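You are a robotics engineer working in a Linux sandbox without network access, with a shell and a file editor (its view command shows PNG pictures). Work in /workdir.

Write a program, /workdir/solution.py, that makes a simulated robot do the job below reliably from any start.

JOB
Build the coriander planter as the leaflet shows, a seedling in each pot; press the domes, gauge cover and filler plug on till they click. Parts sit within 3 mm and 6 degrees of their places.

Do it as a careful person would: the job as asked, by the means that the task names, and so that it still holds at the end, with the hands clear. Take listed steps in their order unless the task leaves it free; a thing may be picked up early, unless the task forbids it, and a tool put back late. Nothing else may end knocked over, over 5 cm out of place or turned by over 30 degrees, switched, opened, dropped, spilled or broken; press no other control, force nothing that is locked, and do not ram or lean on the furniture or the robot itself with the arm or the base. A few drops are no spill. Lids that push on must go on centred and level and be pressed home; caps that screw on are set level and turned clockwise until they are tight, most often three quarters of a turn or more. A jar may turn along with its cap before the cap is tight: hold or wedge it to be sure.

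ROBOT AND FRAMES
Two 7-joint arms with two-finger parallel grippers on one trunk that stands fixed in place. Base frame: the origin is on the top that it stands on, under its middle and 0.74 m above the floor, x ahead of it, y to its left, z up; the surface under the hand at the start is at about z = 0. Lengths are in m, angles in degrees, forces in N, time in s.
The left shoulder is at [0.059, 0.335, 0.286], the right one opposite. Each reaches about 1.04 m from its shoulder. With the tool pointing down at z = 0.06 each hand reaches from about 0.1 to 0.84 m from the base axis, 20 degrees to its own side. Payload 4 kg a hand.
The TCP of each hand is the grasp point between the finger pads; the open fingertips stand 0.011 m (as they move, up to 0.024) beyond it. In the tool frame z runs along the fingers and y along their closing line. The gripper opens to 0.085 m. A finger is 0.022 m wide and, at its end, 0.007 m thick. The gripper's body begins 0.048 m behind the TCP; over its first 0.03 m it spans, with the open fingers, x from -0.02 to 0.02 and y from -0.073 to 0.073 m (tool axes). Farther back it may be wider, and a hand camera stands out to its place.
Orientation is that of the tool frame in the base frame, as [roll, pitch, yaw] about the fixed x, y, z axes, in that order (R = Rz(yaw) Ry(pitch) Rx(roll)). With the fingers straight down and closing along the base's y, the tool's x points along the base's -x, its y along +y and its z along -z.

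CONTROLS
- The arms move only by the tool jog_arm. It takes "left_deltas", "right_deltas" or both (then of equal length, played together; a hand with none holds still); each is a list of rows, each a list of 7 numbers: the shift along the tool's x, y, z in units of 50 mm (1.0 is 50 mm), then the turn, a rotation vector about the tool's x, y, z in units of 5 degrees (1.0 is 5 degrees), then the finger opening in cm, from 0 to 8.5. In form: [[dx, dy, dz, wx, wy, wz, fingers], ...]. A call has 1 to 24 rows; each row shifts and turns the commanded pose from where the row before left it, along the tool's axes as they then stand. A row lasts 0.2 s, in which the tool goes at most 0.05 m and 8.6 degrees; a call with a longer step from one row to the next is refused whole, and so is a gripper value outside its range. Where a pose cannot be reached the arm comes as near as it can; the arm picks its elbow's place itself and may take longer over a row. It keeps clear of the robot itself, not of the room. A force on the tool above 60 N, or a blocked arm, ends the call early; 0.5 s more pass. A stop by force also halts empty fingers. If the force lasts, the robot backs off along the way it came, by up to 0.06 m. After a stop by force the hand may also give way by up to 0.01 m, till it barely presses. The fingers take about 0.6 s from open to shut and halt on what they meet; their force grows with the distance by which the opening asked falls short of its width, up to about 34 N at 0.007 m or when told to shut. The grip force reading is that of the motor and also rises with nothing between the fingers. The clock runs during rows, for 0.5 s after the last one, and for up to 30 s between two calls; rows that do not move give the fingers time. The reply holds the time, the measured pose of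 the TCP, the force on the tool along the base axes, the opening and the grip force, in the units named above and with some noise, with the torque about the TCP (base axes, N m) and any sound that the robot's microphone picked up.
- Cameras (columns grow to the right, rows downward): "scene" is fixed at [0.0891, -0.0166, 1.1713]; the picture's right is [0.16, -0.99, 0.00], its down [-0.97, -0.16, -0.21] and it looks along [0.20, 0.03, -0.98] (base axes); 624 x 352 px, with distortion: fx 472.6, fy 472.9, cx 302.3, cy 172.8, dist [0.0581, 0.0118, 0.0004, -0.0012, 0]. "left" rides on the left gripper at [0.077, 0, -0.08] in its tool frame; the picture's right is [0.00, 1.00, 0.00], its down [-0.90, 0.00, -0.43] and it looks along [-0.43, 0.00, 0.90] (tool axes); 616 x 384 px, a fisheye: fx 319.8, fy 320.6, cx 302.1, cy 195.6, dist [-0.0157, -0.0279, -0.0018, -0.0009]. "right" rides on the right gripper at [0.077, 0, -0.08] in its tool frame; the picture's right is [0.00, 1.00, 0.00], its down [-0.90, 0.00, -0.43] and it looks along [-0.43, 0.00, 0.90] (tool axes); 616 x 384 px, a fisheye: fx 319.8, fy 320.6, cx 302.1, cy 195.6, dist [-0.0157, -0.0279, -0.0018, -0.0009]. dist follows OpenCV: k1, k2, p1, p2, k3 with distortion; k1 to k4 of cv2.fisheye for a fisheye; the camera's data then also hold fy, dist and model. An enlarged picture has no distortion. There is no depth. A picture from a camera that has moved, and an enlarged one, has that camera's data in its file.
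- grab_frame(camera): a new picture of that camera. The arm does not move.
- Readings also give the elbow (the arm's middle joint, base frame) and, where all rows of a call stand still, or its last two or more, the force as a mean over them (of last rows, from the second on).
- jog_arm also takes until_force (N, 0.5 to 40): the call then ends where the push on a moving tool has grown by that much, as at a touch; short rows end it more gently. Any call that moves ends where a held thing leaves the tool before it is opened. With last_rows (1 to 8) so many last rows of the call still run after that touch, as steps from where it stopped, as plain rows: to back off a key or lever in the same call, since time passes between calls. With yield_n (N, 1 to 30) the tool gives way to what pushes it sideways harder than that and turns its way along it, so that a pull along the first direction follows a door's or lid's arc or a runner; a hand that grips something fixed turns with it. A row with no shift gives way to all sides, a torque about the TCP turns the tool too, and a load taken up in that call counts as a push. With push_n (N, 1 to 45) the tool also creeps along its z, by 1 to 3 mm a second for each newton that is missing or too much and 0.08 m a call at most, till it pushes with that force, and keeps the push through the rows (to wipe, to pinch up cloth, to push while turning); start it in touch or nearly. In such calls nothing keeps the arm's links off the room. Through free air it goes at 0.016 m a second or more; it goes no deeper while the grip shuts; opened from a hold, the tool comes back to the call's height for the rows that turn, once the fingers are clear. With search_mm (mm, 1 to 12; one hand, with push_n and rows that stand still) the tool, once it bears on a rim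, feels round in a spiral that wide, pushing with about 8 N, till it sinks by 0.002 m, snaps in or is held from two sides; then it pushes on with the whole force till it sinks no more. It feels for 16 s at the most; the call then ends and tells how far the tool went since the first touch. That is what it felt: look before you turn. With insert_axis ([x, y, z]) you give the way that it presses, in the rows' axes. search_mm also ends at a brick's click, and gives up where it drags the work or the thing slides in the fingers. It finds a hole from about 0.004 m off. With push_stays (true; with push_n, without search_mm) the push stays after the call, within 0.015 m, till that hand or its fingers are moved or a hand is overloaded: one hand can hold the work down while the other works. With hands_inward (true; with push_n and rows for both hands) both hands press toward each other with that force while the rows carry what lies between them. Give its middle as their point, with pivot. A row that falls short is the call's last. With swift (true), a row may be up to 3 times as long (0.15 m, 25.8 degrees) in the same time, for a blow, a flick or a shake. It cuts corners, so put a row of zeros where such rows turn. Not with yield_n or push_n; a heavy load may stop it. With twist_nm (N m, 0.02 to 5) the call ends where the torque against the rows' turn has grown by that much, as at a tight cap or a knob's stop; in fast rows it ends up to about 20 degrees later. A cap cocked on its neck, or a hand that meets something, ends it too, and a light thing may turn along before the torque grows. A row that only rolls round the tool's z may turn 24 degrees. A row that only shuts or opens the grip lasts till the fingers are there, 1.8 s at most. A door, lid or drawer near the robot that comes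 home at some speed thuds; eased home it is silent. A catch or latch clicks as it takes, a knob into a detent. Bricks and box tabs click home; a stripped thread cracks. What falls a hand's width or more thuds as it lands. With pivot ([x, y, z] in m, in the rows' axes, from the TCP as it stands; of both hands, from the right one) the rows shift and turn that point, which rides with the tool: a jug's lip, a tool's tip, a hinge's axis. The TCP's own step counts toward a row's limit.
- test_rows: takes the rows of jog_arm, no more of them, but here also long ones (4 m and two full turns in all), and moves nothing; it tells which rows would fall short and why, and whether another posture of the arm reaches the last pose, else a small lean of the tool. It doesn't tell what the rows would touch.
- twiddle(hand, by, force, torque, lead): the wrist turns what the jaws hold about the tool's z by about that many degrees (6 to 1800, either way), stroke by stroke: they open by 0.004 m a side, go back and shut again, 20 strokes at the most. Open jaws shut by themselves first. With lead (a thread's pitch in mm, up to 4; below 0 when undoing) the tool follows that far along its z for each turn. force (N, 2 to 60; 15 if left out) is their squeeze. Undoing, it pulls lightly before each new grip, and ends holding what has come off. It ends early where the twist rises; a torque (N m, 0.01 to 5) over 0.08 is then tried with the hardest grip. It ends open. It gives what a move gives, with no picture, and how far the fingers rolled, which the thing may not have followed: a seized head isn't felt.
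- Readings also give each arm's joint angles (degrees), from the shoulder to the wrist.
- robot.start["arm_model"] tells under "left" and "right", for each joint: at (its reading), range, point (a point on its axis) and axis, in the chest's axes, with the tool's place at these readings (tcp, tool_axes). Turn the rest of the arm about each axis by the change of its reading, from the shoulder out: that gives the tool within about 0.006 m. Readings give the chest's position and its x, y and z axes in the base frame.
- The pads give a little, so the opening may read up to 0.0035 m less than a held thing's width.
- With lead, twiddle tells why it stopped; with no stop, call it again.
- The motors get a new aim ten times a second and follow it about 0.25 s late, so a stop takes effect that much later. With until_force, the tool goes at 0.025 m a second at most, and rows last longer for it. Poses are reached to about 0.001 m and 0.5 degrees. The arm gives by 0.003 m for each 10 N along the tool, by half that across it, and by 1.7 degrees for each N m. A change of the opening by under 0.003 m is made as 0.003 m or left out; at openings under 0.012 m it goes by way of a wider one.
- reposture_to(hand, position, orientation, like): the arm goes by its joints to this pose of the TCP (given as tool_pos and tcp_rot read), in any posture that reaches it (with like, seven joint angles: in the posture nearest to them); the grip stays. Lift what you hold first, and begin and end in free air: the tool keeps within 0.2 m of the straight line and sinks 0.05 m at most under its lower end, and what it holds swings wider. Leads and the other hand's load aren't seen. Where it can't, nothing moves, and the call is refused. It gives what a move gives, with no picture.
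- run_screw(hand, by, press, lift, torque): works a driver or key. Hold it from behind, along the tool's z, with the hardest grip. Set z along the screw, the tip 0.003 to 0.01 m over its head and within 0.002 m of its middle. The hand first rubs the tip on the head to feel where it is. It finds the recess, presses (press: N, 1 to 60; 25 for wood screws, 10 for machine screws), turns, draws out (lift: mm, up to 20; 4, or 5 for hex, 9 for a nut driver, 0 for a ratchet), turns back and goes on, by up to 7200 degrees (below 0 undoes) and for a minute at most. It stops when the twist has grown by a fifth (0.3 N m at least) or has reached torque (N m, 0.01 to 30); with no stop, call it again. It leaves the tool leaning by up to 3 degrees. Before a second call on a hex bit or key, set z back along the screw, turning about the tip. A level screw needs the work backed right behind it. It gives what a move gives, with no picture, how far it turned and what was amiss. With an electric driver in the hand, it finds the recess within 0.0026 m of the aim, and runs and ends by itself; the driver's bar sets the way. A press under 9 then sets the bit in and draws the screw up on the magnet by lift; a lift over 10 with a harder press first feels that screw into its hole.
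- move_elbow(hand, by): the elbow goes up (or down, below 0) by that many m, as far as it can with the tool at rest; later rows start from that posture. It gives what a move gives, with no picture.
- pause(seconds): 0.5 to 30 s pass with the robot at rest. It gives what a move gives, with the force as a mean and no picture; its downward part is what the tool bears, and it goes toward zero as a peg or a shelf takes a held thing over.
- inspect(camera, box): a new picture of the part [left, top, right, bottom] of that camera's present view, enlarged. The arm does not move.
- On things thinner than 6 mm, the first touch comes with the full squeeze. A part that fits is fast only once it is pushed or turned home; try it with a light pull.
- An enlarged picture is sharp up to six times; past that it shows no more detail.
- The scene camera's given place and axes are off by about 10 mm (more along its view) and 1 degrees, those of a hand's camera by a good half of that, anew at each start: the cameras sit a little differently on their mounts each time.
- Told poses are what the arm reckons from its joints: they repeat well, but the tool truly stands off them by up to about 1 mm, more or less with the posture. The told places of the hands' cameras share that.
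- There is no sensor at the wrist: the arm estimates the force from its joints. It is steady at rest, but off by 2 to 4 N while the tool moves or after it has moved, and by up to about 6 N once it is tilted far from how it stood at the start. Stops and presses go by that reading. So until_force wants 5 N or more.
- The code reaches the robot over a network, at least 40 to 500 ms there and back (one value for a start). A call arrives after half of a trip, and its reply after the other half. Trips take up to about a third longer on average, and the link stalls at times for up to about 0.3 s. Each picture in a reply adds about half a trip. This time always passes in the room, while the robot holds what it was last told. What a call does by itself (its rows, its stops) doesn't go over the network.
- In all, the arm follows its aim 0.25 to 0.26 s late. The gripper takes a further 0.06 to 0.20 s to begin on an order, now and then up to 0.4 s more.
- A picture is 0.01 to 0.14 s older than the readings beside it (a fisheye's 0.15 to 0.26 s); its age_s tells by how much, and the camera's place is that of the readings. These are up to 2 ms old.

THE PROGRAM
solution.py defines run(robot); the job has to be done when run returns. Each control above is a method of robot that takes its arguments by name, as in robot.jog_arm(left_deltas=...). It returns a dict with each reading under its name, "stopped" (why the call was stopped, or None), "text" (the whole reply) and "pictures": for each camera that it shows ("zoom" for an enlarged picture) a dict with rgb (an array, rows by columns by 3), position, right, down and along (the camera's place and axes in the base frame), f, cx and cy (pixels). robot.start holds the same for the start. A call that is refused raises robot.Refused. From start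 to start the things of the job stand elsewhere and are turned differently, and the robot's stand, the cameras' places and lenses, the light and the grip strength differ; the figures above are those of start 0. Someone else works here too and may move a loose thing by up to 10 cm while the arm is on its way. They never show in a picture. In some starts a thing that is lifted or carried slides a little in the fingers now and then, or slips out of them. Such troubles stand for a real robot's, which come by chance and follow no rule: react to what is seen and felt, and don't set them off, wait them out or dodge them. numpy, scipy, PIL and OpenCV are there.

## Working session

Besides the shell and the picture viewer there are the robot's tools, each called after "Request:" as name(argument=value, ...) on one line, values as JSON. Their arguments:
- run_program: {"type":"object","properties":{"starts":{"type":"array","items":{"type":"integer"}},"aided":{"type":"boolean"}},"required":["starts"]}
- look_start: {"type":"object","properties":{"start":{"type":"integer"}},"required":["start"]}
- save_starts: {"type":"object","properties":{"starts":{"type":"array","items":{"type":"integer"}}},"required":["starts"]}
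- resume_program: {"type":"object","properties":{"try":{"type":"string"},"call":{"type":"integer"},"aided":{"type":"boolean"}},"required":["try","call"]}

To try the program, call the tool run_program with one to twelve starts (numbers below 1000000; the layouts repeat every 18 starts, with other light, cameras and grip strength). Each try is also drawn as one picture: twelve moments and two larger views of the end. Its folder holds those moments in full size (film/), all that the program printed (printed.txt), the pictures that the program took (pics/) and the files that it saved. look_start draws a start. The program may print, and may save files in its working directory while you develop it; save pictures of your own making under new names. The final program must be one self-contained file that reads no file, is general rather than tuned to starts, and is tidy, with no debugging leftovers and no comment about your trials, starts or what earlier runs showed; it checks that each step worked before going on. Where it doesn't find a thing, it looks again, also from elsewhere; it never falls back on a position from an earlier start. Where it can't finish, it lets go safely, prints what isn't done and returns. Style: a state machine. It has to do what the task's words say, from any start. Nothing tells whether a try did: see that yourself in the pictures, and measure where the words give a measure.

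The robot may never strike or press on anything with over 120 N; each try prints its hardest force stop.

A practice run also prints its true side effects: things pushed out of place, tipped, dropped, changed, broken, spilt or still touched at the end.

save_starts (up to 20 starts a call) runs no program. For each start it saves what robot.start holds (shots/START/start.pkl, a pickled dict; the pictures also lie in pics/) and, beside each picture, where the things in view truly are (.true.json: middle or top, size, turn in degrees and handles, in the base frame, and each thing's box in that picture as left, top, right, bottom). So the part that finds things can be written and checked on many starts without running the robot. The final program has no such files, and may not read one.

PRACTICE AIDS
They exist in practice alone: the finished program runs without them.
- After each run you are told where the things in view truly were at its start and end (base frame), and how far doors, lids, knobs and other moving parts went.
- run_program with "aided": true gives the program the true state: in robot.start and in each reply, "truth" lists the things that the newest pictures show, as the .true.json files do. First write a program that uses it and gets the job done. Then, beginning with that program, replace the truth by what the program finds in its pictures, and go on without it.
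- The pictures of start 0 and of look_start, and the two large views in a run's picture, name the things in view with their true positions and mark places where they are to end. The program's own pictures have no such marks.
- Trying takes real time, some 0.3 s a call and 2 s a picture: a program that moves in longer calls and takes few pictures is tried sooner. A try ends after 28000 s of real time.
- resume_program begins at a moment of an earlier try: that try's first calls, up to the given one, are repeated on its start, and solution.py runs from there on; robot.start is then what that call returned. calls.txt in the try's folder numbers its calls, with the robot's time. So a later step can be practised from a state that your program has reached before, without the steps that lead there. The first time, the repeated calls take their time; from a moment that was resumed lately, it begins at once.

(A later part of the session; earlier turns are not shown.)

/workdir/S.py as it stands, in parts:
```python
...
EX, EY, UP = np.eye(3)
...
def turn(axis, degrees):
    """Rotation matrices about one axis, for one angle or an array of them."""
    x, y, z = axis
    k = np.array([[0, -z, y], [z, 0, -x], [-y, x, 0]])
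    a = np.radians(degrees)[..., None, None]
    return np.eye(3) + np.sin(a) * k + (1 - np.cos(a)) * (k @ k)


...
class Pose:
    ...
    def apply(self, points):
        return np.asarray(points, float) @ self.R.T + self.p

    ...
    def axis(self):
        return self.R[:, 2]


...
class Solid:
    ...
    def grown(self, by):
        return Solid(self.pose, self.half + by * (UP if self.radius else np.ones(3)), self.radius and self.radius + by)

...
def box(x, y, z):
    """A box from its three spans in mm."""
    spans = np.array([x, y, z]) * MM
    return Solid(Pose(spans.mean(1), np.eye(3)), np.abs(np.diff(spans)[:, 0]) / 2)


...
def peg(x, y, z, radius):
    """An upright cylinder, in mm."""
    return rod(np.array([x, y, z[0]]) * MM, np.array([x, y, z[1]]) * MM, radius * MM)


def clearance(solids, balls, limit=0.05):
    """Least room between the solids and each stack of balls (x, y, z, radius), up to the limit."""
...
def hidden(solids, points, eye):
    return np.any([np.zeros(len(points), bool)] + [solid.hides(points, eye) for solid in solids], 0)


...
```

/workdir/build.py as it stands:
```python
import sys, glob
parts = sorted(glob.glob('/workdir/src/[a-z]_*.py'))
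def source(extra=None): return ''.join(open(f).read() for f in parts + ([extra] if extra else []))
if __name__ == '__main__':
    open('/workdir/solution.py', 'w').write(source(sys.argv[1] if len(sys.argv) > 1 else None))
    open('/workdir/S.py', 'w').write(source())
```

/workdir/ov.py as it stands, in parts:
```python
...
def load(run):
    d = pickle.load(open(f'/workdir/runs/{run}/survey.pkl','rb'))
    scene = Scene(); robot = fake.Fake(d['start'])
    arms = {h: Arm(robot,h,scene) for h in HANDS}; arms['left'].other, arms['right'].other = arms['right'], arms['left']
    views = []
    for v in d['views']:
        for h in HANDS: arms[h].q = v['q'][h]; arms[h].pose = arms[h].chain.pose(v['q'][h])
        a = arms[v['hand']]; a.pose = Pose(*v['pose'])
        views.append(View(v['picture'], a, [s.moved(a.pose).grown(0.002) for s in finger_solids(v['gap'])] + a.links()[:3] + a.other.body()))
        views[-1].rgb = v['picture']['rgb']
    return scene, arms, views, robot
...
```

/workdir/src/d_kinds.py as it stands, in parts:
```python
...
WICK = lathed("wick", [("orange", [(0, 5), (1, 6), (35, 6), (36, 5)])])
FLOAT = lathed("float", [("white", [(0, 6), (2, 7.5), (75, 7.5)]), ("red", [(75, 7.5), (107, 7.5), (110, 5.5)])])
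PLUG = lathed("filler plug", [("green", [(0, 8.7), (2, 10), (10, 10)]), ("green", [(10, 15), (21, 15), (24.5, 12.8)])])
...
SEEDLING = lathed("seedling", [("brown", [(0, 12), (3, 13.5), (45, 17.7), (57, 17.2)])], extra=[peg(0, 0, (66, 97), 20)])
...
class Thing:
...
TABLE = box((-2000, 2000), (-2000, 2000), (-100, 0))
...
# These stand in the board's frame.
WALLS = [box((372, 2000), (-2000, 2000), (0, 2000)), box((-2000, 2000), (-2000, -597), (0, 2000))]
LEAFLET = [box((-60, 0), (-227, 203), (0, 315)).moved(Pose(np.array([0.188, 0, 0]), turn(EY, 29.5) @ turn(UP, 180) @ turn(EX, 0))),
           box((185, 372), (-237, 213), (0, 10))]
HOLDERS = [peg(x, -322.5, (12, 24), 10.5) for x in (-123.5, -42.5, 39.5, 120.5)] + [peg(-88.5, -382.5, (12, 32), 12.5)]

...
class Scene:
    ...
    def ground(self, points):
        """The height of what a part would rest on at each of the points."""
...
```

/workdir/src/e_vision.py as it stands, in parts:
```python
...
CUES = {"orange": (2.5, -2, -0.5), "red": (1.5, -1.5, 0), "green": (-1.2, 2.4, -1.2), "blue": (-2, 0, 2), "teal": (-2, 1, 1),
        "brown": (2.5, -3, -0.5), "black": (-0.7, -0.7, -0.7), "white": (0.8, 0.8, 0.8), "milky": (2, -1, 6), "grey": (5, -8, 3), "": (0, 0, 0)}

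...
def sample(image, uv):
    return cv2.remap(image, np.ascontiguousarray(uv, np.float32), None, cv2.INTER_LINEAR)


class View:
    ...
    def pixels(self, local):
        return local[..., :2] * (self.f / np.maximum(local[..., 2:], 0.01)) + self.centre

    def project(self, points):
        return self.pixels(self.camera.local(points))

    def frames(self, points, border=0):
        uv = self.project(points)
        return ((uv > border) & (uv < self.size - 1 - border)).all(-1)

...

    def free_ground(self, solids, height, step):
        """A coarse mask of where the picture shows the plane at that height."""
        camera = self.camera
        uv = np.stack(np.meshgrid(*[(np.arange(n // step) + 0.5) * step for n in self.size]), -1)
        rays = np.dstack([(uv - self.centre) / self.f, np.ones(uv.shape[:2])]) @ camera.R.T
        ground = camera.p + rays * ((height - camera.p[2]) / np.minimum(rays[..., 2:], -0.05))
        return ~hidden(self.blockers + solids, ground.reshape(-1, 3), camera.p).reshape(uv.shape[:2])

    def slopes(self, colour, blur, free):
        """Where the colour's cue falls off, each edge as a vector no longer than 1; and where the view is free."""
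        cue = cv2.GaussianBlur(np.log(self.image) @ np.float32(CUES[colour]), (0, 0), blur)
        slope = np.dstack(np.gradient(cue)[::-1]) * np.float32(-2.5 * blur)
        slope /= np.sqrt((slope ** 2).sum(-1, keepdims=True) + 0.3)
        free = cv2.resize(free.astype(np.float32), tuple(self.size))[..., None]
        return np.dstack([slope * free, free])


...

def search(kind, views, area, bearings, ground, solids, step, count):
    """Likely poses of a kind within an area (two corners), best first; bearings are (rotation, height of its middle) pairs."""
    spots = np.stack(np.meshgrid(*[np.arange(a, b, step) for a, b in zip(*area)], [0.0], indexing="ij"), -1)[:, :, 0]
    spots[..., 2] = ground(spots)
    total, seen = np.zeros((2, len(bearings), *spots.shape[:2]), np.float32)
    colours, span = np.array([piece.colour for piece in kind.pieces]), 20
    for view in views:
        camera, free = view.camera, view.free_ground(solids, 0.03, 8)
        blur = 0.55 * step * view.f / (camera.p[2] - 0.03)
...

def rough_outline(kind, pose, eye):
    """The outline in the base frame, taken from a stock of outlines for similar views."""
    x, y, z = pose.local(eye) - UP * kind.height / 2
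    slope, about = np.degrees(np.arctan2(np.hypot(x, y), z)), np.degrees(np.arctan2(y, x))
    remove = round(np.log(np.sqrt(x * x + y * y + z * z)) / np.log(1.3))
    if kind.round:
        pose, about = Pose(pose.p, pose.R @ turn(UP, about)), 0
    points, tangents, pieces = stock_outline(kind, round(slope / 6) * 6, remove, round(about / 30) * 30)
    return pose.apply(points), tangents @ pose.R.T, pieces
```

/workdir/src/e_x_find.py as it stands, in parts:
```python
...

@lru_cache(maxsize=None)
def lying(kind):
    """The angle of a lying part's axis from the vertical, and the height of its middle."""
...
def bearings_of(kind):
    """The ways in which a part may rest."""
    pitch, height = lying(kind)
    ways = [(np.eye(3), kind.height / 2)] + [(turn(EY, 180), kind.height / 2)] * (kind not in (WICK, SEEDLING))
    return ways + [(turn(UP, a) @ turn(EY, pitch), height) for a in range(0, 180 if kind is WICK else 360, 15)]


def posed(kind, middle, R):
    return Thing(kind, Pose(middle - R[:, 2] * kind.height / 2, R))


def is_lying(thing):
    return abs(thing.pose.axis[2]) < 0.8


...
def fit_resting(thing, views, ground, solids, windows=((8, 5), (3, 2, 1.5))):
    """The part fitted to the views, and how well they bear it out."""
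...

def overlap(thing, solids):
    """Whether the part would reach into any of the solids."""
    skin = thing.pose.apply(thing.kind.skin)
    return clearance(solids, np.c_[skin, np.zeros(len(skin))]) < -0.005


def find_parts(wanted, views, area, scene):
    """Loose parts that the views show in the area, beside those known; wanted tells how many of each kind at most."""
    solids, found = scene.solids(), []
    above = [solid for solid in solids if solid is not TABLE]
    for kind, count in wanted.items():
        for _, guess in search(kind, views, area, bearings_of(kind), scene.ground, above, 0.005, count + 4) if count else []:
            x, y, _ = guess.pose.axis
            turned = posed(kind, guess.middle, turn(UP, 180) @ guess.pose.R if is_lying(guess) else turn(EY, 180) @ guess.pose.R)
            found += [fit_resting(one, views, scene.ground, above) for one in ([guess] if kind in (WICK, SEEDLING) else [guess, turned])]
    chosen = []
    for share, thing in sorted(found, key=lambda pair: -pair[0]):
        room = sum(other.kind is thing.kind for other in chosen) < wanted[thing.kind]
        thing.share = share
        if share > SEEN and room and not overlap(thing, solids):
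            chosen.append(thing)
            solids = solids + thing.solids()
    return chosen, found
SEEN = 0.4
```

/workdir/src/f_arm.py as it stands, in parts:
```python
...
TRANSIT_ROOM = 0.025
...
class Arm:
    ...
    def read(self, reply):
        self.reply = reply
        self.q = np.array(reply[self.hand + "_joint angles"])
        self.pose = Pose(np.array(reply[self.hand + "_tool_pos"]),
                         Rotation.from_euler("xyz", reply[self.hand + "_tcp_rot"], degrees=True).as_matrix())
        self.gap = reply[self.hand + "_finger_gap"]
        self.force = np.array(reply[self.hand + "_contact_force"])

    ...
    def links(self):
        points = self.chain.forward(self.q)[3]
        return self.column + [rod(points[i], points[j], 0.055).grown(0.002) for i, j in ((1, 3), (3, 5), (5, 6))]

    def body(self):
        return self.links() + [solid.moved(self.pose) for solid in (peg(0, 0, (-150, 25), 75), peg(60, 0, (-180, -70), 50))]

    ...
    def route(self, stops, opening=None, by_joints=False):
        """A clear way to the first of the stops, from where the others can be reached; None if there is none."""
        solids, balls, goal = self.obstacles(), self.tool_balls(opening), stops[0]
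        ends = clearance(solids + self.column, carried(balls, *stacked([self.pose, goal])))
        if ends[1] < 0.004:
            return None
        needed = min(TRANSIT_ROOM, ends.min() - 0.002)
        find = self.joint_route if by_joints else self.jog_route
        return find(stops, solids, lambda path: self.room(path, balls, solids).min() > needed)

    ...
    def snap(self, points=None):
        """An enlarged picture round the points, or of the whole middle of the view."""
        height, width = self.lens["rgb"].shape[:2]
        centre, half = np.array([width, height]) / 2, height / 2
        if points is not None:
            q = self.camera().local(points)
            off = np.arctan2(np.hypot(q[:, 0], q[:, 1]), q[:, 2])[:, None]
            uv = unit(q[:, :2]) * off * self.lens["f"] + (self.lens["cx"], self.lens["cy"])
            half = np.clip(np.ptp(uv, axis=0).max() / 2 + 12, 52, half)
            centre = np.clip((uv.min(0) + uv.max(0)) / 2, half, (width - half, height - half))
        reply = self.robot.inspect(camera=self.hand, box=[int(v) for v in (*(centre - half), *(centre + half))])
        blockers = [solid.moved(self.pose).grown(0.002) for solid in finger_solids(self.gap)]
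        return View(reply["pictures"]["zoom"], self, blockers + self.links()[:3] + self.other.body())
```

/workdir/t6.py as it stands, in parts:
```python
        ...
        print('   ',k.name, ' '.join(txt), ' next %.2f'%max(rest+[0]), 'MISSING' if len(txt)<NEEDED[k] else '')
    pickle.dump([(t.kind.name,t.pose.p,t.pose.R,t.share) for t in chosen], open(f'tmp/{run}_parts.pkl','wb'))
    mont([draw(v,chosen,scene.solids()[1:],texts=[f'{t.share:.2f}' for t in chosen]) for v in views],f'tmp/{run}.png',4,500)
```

View /workdir/tmp/m.png

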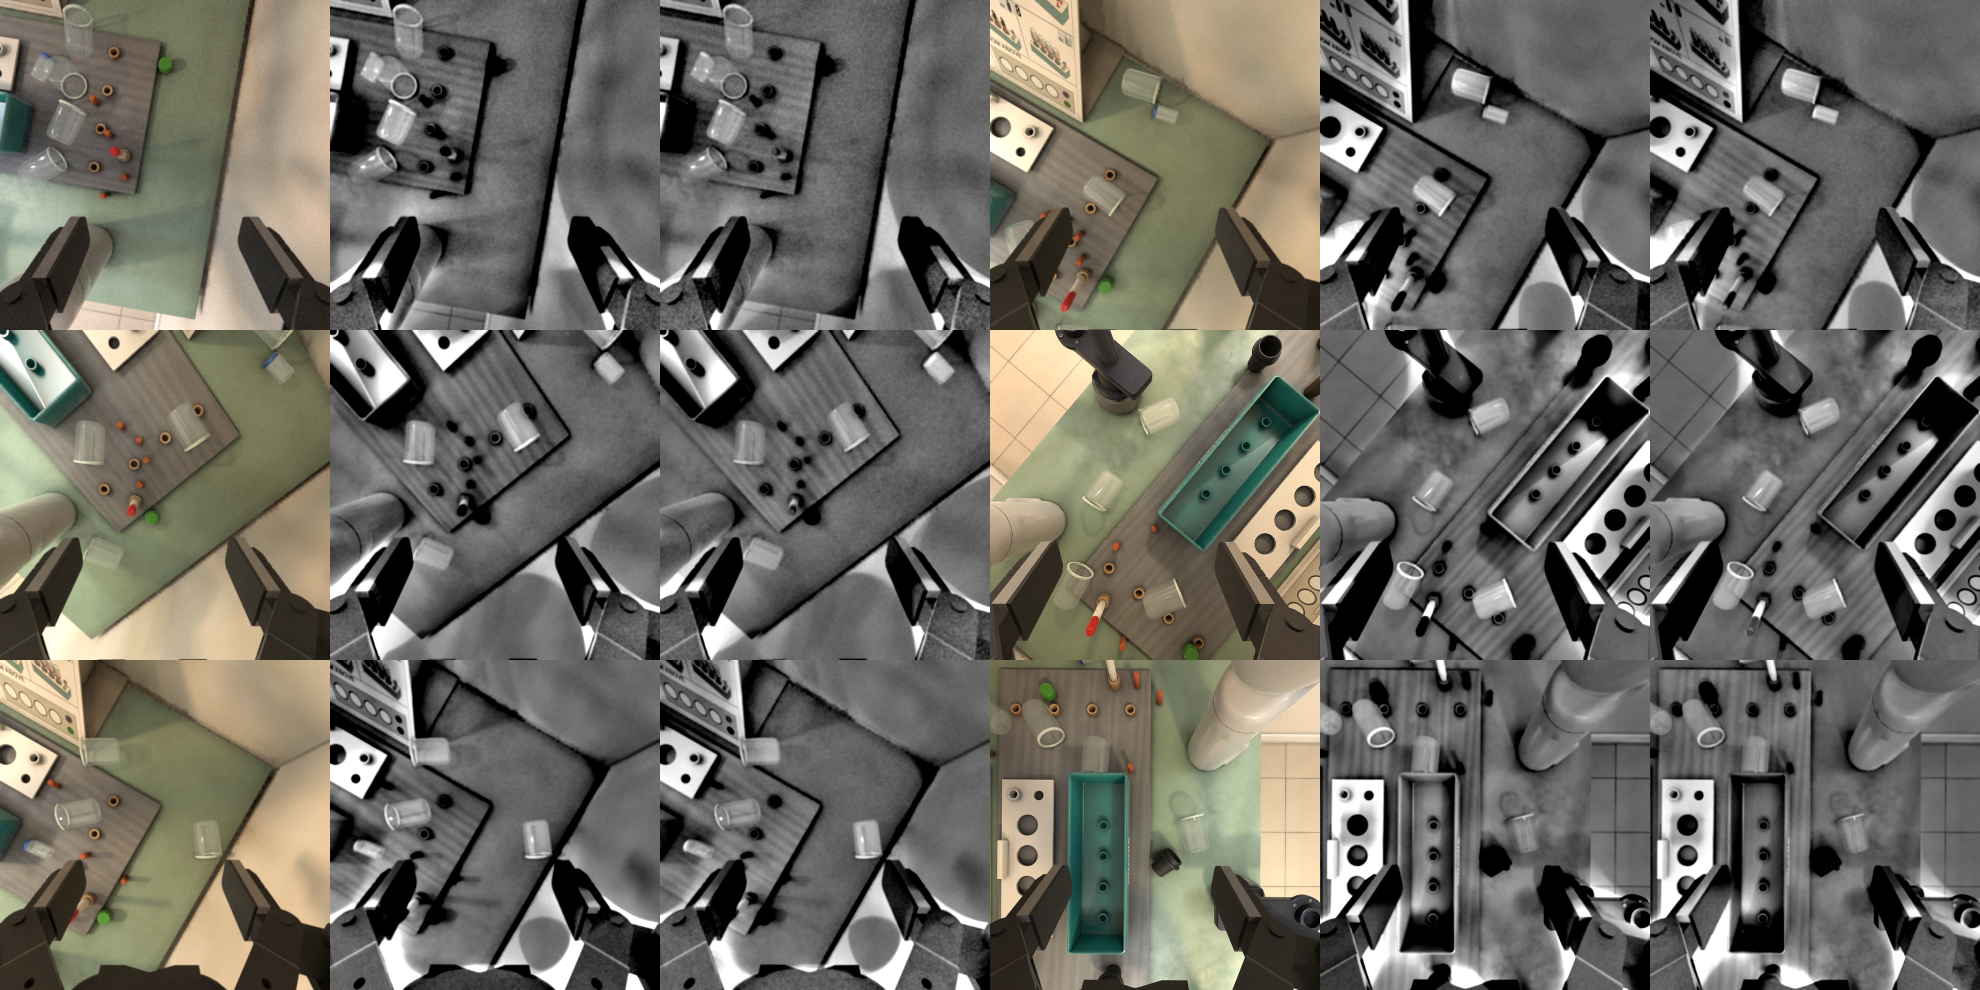

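```bash
cd /workdir && python3 - <<'E'
p='/workdir/src/e_vision.py'; s=open(p).read()
a=s.index("def search("); b=s.index("@lru_cache(maxsize=None)\ndef stock_outline")
s=s[:a]+'''def search(kind, views, spots, step, bearings, count):
    """Likely poses of a kind over a grid of spots, best first; views come with their masks of free ground."""
    colours = np.array([piece.colour for piece in kind.pieces])
    likely = np.full(spots.shape[:2], not kind.round)
    for view, free in views if kind.round else []:
        likely |= view.stands_out(colours[-1], free, spots + UP * min(kind.height * 0.8, 0.09))
        likely |= view.stands_out(colours[-1], free, spots + UP * 0.015)
    cells = np.argwhere(likely)
    tiles = cells // 20 @ (1000, 1)
    total, seen = np.zeros((2, len(cells), len(bearings)), np.float32)
    for view, free in views:
        camera = view.camera
        slopes = {colour: view.slopes(colour, 0.55 * step * view.f / camera.p[2], free) for colour in set(colours) - {""}}
        shown = view.frames(spots[likely], -30)
        for tile in np.unique(tiles[shown]):
            chosen = np.flatnonzero(shown & (tiles == tile))
            places = spots[tuple(cells[chosen].T)]
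            middle, local = places.mean(0), np.float32(camera.local(places))
            outlines = [rough_outline(posed(kind, middle + UP * height, R), camera.p) for R, height in bearings]
            points, tangents, pieces = map(np.concatenate, zip(*outlines))
            owners = np.repeat(np.eye(len(bearings), dtype=np.float32), [len(one[0]) for one in outlines], 0)
            for colour, image in slopes.items():
                own = colours[pieces] == colour
                if own.any():
                    normals = np.float32(view.normals(points[own], tangents[own]))
                    values = sample(image, view.pixels(local[:, None] + np.float32((points[own] - middle) @ camera.R)))
                    total[chosen] += (values[..., 0] * normals[:, 0] + values[..., 1] * normals[:, 1]) @ owners[own]
                    seen[chosen] += values[..., 2] @ owners[own]
    score, best = total / (np.maximum(seen, 40) + 10), np.zeros(likely.shape, np.float32)
    best[likely] = score.max(1)
    peaks = np.flatnonzero(((best >= cv2.dilate(best, np.ones((7, 7)))) & (best > 0.2))[likely])
    peaks = peaks[np.argsort(-best[likely][peaks])][:count]
    return [posed(kind, spots[tuple(cells[i])] + UP * bearings[k][1], bearings[k][0]) for i, k in zip(peaks, score[peaks].argmax(1))]


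def grid(low, high, step, ground):
    spots = np.stack(np.meshgrid(*[np.arange(a, b, step) for a, b in zip(low[:2], high[:2])], [0.0], indexing="ij"), -1)[:, :, 0]
    spots[..., 2] = ground(spots)
    return spots


def posed(kind, middle, R):
    return Thing(kind, Pose(middle - R[:, 2] * kind.height / 2, R))


'''+s[b:]
s=s.replace('''def rough_outline(kind, pose, eye):
    """The outline in the base frame, taken from a stock of outlines for similar views."""
''','''def rough_outline(thing, eye):
    """The outline in the base frame, taken from a stock of outlines for similar views."""
    kind, pose = thing.kind, thing.pose
''')
s=s.replace('''    def free_ground(self, solids, height, step):
        """A coarse mask of where the picture shows the plane at that height."""
        camera = self.camera
''','''    def free_ground(self, solids, height=0.035, step=8):
        """A mask of where the picture shows the level plane at that height."""
        camera = self.camera
''').replace('''        return ~hidden(self.blockers + solids, ground.reshape(-1, 3), camera.p).reshape(uv.shape[:2])
''','''        free = ~hidden(self.blockers + solids, ground.reshape(-1, 3), camera.p).reshape(uv.shape[:2])
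        return cv2.resize(np.float32(free), tuple(self.size))

    def cue(self, colour, blur):
        return cv2.GaussianBlur(np.log(self.image) @ np.float32(CUES[colour]), (0, 0), blur)

    def stands_out(self, colour, free, points):
        """Which of the points lie in or beside a small patch of the colour."""
        scale = self.f / self.camera.p[2]
        patches = cv2.morphologyEx(self.cue(colour, 0.003 * scale), cv2.MORPH_TOPHAT, np.ones((int(0.08 * scale),) * 2))
        return sample(cv2.dilate(patches * free, np.ones((int(0.015 * scale),) * 2)), self.project(points)) > 0.6
''').replace('''        cue = cv2.GaussianBlur(np.log(self.image) @ np.float32(CUES[colour]), (0, 0), blur)
        slope = np.dstack(np.gradient(cue)[::-1])''','''        slope = np.dstack(np.gradient(self.cue(colour, blur))[::-1])''').replace('''        free = cv2.resize(free.astype(np.float32), tuple(self.size))[..., None]
        return np.dstack([slope * free, free])''','''        return np.dstack([slope * free[..., None], free])''')
s=s.replace('"milky": (2, -1, 6)','"milky": (1, -2, 7)')
open(p,'w').write(s)
p='/workdir/src/e_x_find.py'; s=open(p).read()
a=s.index("def posed("); b=s.index("def is_lying")
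s=s[:a]+s[b:]
a=s.index("def overlap(")
s=s[:a]+'''def overlap(thing, solids):
    """Whether the part would reach well into any of the solids."""
    core = thing.middle + (thing.pose.apply(thing.kind.skin) - thing.middle) * 0.6
    return clearance(solids, np.c_[core, np.zeros(len(core))]) < 0


def find_parts(wanted, views, area, scene):
    """Loose parts that the views show in the area, beside those known; wanted tells how many of each kind at most."""
    solids, found = [solid for solid in scene.solids() if solid is not TABLE], []
    spots, masked = grid(*area, 0.005, scene.ground), [(view, view.free_ground(solids)) for view in views]
    for kind, count in wanted.items():
        for guess in search(kind, masked, spots, 0.005, bearings_of(kind), count + 5) if count else []:
            for one in variants(guess):
                found.append(fit_resting(one, views, scene.ground, solids))
    chosen = []
    for share, thing in sorted(found, key=lambda pair: -pair[0]):
        room = sum(other.kind is thing.kind for other in chosen) < wanted[thing.kind]
        thing.share = share
        if share > SEEN and room and not overlap(thing, solids):
            chosen.append(thing)
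            solids = solids + thing.solids()
    return chosen, found


def variants(guess):
    """The poses that look much like this one."""
    kind, middle = guess.kind, guess.middle
    if kind in (WICK, SEEDLING, FLOAT):
        return [guess]
    ways = [guess.pose.R, turn(UP, 180) @ guess.pose.R] if is_lying(guess) else []
    return [posed(kind, middle, R) for R in ways + [np.eye(3), turn(EY, 180)] * (kind is PLUG or not ways)]
SEEN = 0.4
'''
open(p,'w').write(s)
p='/workdir/src/d_kinds.py'; s=open(p).read()
s=s.replace("+ [peg(-88.5, -382.5, (12, 32), 12.5)]","+ [peg(-90, -385, (12, 32), 12.5)]").replace("peg(x, -322.5, (12, 24), 10.5) for x in (-123.5, -42.5, 39.5, 120.5)","peg(x, -325, (12, 24), 10.5) for x in (-125, -44, 38, 119)")
s=s.replace("box((372, 2000)","box((370, 2000)").replace("(-2000, -597)","(-2000, -600)")
open(p,'w').write(s)
p='/workdir/src/f_arm.py'; s=open(p).read()
s=s.replace("blockers + self.links()[:3] + self.other.body())","blockers + [solid.grown(0.008) for solid in self.links()[:3] + self.other.body()])")
s=s.replace("needed = min(TRANSIT_ROOM, ends.min() - 0.002)","needed = min(TRANSIT_ROOM, ends[1] - 0.002, self.room(self.q, balls, solids) - 0.002)")
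open(p,'w').write(s)
s=open('/workdir/ov.py').read()
s=s.replace("+ a.links()[:3] + a.other.body()))","+ [s.grown(0.008) for s in a.links()[:3] + a.other.body()]))")
open('/workdir/ov.py','w').write(s)
E
python3 build.py; export OMP_NUM_THREADS=1 OPENBLAS_NUM_THREADS=1; python3 t6.py 008_start1 > tmp/a.txt & python3 -m cProfile -o tmp/prof t6.py 008_start2 > tmp/b.txt; wait; cat tmp/a.txt tmp/b.txt; python3 -c "
import pstats; pstats.Stats('tmp/prof').sort_stats('cumtime').print_stats(22)" | cut -c1-120 | tail -26
```

```text
008_start1 16s 12
    wick 0.75U/5 0.72U/1 0.64U/1 0.50U/1  next 0.46 
    float   next 0.35 MISSING
    filler plug 0.68L/?  next 0.37 
    gauge cover   next 0.41 MISSING
    pot   next 0.00 MISSING
    seedling 0.90U/3 0.85L/4 0.82U/1 0.78U/2  next 0.58 
    dome 0.73U/? 0.64L/? 0.55L/3  next 0.48 MISSING
008_start2 18s 14
    wick 0.96U/1 0.93U/1 0.93U/1 0.90U/1  next 0.33 
    float 0.71U/1  next 0.40 
    filler plug 0.61L/?  next 0.27 
    gauge cover 0.77L/?  next 0.44 
    pot   next 0.00 MISSING
    seedling 0.95U/1 0.89U/3 0.85U/1 0.80U/2  next 0.45 
    dome 0.80L/? 0.74L/1 0.63L/?  next 0.47 MISSING

   ncalls  tottime  percall  cumtime  percall filename:lineno(function)
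    390/1    0.005    0.000   19.011   19.011 {built-in method builtins.exec}
        1    0.001    0.001   19.011   19.011 t6.py:1(<module>)
        1    0.002    0.002   18.168   18.168 /workdir/S.py:752(find_parts)
        7    3.640    0.520   12.678    1.811 /workdir/S.py:634(search)
       72    0.003    0.000    5.149    0.072 /workdir/S.py:732(fit_resting)
     1965    0.321    0.000    4.684    0.002 /workdir/S.py:550(find_edges)
      144    0.080    0.001    4.278    0.030 /workdir/S.py:590(refine)
    21139    3.804    0.000    3.804    0.000 /workdir/S.py:474(pixels)
     4550    0.056    0.000    3.266    0.001 /workdir/S.py:247(hidden)
    71064    1.216    0.000    3.155    0.000 /workdir/S.py:205(hides)
    10056    0.012    0.000    2.015    0.000 /workdir/S.py:456(sample)
    10056    1.988    0.000    1.988    0.000 {remap}
   298682    1.757    0.000    1.757    0.000 {method 'reduce' of 'numpy.ufunc' objects}
     2465    0.287    0.000    1.509    0.001 /workdir/S.py:513(outline)
    31225    0.459    0.000    1.356    0.000 /workdir/S.py:685(rough_outline)
       72    0.183    0.003    0.891    0.012 /workdir/S.py:506(slopes)
       72    0.008    0.000    0.798    0.011 /workdir/S.py:623(support)
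      112    0.013    0.000    0.791    0.007 /workdir/S.py:500(stands_out)
      405    0.002    0.000    0.786    0.002 /workdir/S.py:626(<genexpr>)
   119103    0.042    0.000    0.782    0.000 {method 'sum' of 'numpy.ndarray' objects}
   131304    0.298    0.000    0.626    0.000 /workdir/S.py:212(<genexpr>)
```

```bash
cd /workdir && python3 - <<'E'
p='/workdir/src/e_vision.py'; s=open(p).read()
s=s.replace("view.stands_out(colours[-1],","view.stands_out(colours[colours != \"\"][-1],")
open(p,'w').write(s)
s=open('/workdir/t6.py').read()
s=s.replace("    pickle.dump([(t.kind","    if os.environ.get('V'):\n        for sh,th in found:\n            if th.kind.name in os.environ['V']: print(th.kind.name, round(sh,2), th.middle.round(3), th.pose.axis.round(2))\n    pickle.dump([(t.kind")
open('/workdir/t6.py','w').write(s)
E
python3 build.py; export OMP_NUM_THREADS=1 OPENBLAS_NUM_THREADS=1 V="dome,gauge cover,pot"; python3 t6.py 008_start1 > tmp/a.txt & V=dome python3 t6.py 008_start2 > tmp/b.txt; wait; cat tmp/a.txt tmp/b.txt
```

```text
008_start1 18s 15
    wick 0.75U/5 0.72U/1 0.64U/1 0.50U/1  next 0.46 
    float   next 0.35 MISSING
    filler plug 0.68L/?  next 0.37 
    gauge cover   next 0.41 MISSING
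    pot 0.67U/1 0.59U/3 0.55U/3  next 0.31 MISSING
    seedling 0.90U/3 0.85L/4 0.82U/1 0.78U/2  next 0.58 
    dome 0.73U/? 0.64L/? 0.55L/3  next 0.48 MISSING
gauge cover 0.31 [0.578 0.118 0.015] [ 1.   -0.07  0.01]
gauge cover 0.0 [0.584 0.124 0.015] [-0.98  0.16 -0.07]
gauge cover 0.4 [0.566 0.143 0.015] [-0.04 -1.    0.02]
gauge cover 0.39 [0.566 0.144 0.015] [ 0.01  1.   -0.01]
gauge cover 0.41 [0.564 0.074 0.015] [ 0.02  1.   -0.03]
gauge cover 0.39 [0.564 0.068 0.015] [-0.04 -1.    0.02]
gauge cover 0.31 [ 0.206 -0.308  0.038] [ 0. -0.  1.]
gauge cover 0.32 [ 0.206 -0.306  0.038] [-0.  0. -1.]
gauge cover 0.33 [0.547 0.117 0.015] [ 0.    1.   -0.07]
gauge cover 0.32 [0.547 0.12  0.014] [-0.01 -1.   -0.02]
gauge cover 0.26 [ 0.282 -0.025  0.042] [-0.  0.  1.]
gauge cover 0.23 [ 0.282 -0.026  0.042] [-0. -0. -1.]
pot 0.59 [0.438 0.298 0.037] [ 0. -0.  1.]
pot 0.26 [0.441 0.299 0.038] [ 0.  0. -1.]
pot 0.55 [0.496 0.393 0.037] [0. 0. 1.]
pot 0.47 [0.498 0.394 0.038] [ 0. -0. -1.]
pot 0.67 [0.169 0.327 0.026] [-0.  0.  1.]
pot 0.27 [0.167 0.325 0.026] [-0.  0. -1.]
pot 0.26 [0.145 0.214 0.025] [ 0. -0.  1.]
pot 0.29 [0.143 0.215 0.026] [ 0. -0. -1.]
pot 0.23 [0.366 0.421 0.037] [ 0. -0.  1.]
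pot 0.23 [0.369 0.417 0.037] [ 0.  0. -1.]
pot 0.31 [0.12  0.214 0.024] [0.95 0.05 0.3 ]
pot 0.11 [0.123 0.215 0.025] [-0.92  0.04  0.39]
pot 0.14 [0.413 0.12  0.05 ] [0. 0. 1.]
pot 0.21 [0.417 0.121 0.049] [-0. -0. -1.]
pot 0.18 [0.52  0.304 0.037] [0. 0. 1.]
pot 0.22 [0.519 0.303 0.038] [ 0. -0. -1.]
pot 0.3 [0.148 0.186 0.023] [-0.04  0.95  0.32]
pot 0.23 [0.15  0.187 0.024] [-0.09 -0.95  0.29]
dome 0.73 [ 0.4   -0.235  0.051] [0. 0. 1.]
dome 0.27 [ 0.4   -0.235  0.051] [-0.  0. -1.]
dome 0.22 [0.575 0.198 0.039] [ 0. -0.  1.]
dome 0.18 [0.574 0.201 0.039] [ 0.  0. -1.]
dome 0.44 [ 0.315 -0.245  0.041] [ 0.96 -0.25  0.11]
dome 0.55 [ 0.312 -0.245  0.04 ] [-0.96  0.27 -0.02]
dome 0.48 [0.575 0.098 0.028] [-0.    1.   -0.05]
dome 0.38 [0.574 0.098 0.028] [-0.05 -1.    0.03]
dome 0.39 [0.573 0.029 0.027] [-0.04 -1.   -0.05]
dome 0.39 [0.574 0.03  0.027] [-0.04  1.   -0.04]
dome 0.29 [0.136 0.277 0.039] [0. 0. 1.]
dome 0.23 [0.138 0.274 0.039] [ 0. -0. -1.]
dome 0.64 [ 0.498 -0.239  0.038] [-0.98 -0.2  -0.01]
dome 0.43 [ 0.5   -0.239  0.038] [ 0.98  0.21 -0.01]
dome 0.23 [ 0.569 -0.13   0.027] [0.   1.   0.01]
dome 0.24 [ 0.569 -0.132  0.029] [-0.05 -1.    0.07]
dome 0.27 [ 0.586 -0.044  0.027] [ 1.   -0.01 -0.07]
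dome 0.29 [ 0.586 -0.042  0.028] [-0.99  0.12 -0.07]
008_start2 20s 16
    wick 0.96U/1 0.93U/1 0.93U/1 0.90U/1  next 0.33 
    float 0.71U/1  next 0.40 
    filler plug 0.61L/?  next 0.27 
    gauge cover 0.77L/?  next 0.44 
    pot 0.60U/2 0.59U/3  next 0.39 MISSING
    seedling 0.95U/1 0.89U/3 0.85U/1 0.80U/2  next 0.45 
    dome 0.80L/? 0.74L/1 0.63L/?  next 0.47 MISSING
dome 0.63 [ 0.634 -0.32   0.026] [-0.22  0.97 -0.03]
dome 0.4 [ 0.633 -0.32   0.029] [ 0.23 -0.96 -0.12]
dome 0.44 [0.525 0.145 0.039] [-0.  0.  1.]
dome 0.32 [0.525 0.146 0.039] [ 0. -0. -1.]
dome 0.8 [ 0.395 -0.37   0.038] [ 0.09  1.   -0.03]
dome 0.41 [ 0.395 -0.371  0.038] [-0.07 -1.   -0.04]
dome 0.24 [0.525 0.118 0.039] [-0. -0.  1.]
dome 0.25 [0.525 0.116 0.039] [ 0. -0. -1.]
dome 0.37 [ 0.525 -0.01   0.039] [-0.  0.  1.]
dome 0.25 [ 0.524 -0.012  0.039] [ 0. -0. -1.]
dome 0.74 [ 0.228 -0.276  0.038] [ 0.72  0.69 -0.03]
dome 0.37 [ 0.228 -0.277  0.039] [-0.71 -0.7   0.07]
dome 0.18 [ 0.525 -0.215  0.039] [0. 0. 1.]
dome 0.22 [ 0.525 -0.21   0.039] [ 0.  0. -1.]
dome 0.47 [ 0.527 -0.076  0.027] [-0.02  1.   -0.04]
dome 0.45 [ 0.527 -0.078  0.029] [-0.03 -1.    0.  ]
dome 0.36 [0.526 0.041 0.027] [-0.02  1.   -0.03]
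dome 0.44 [0.525 0.039 0.027] [-0.05 -1.   -0.06]
```

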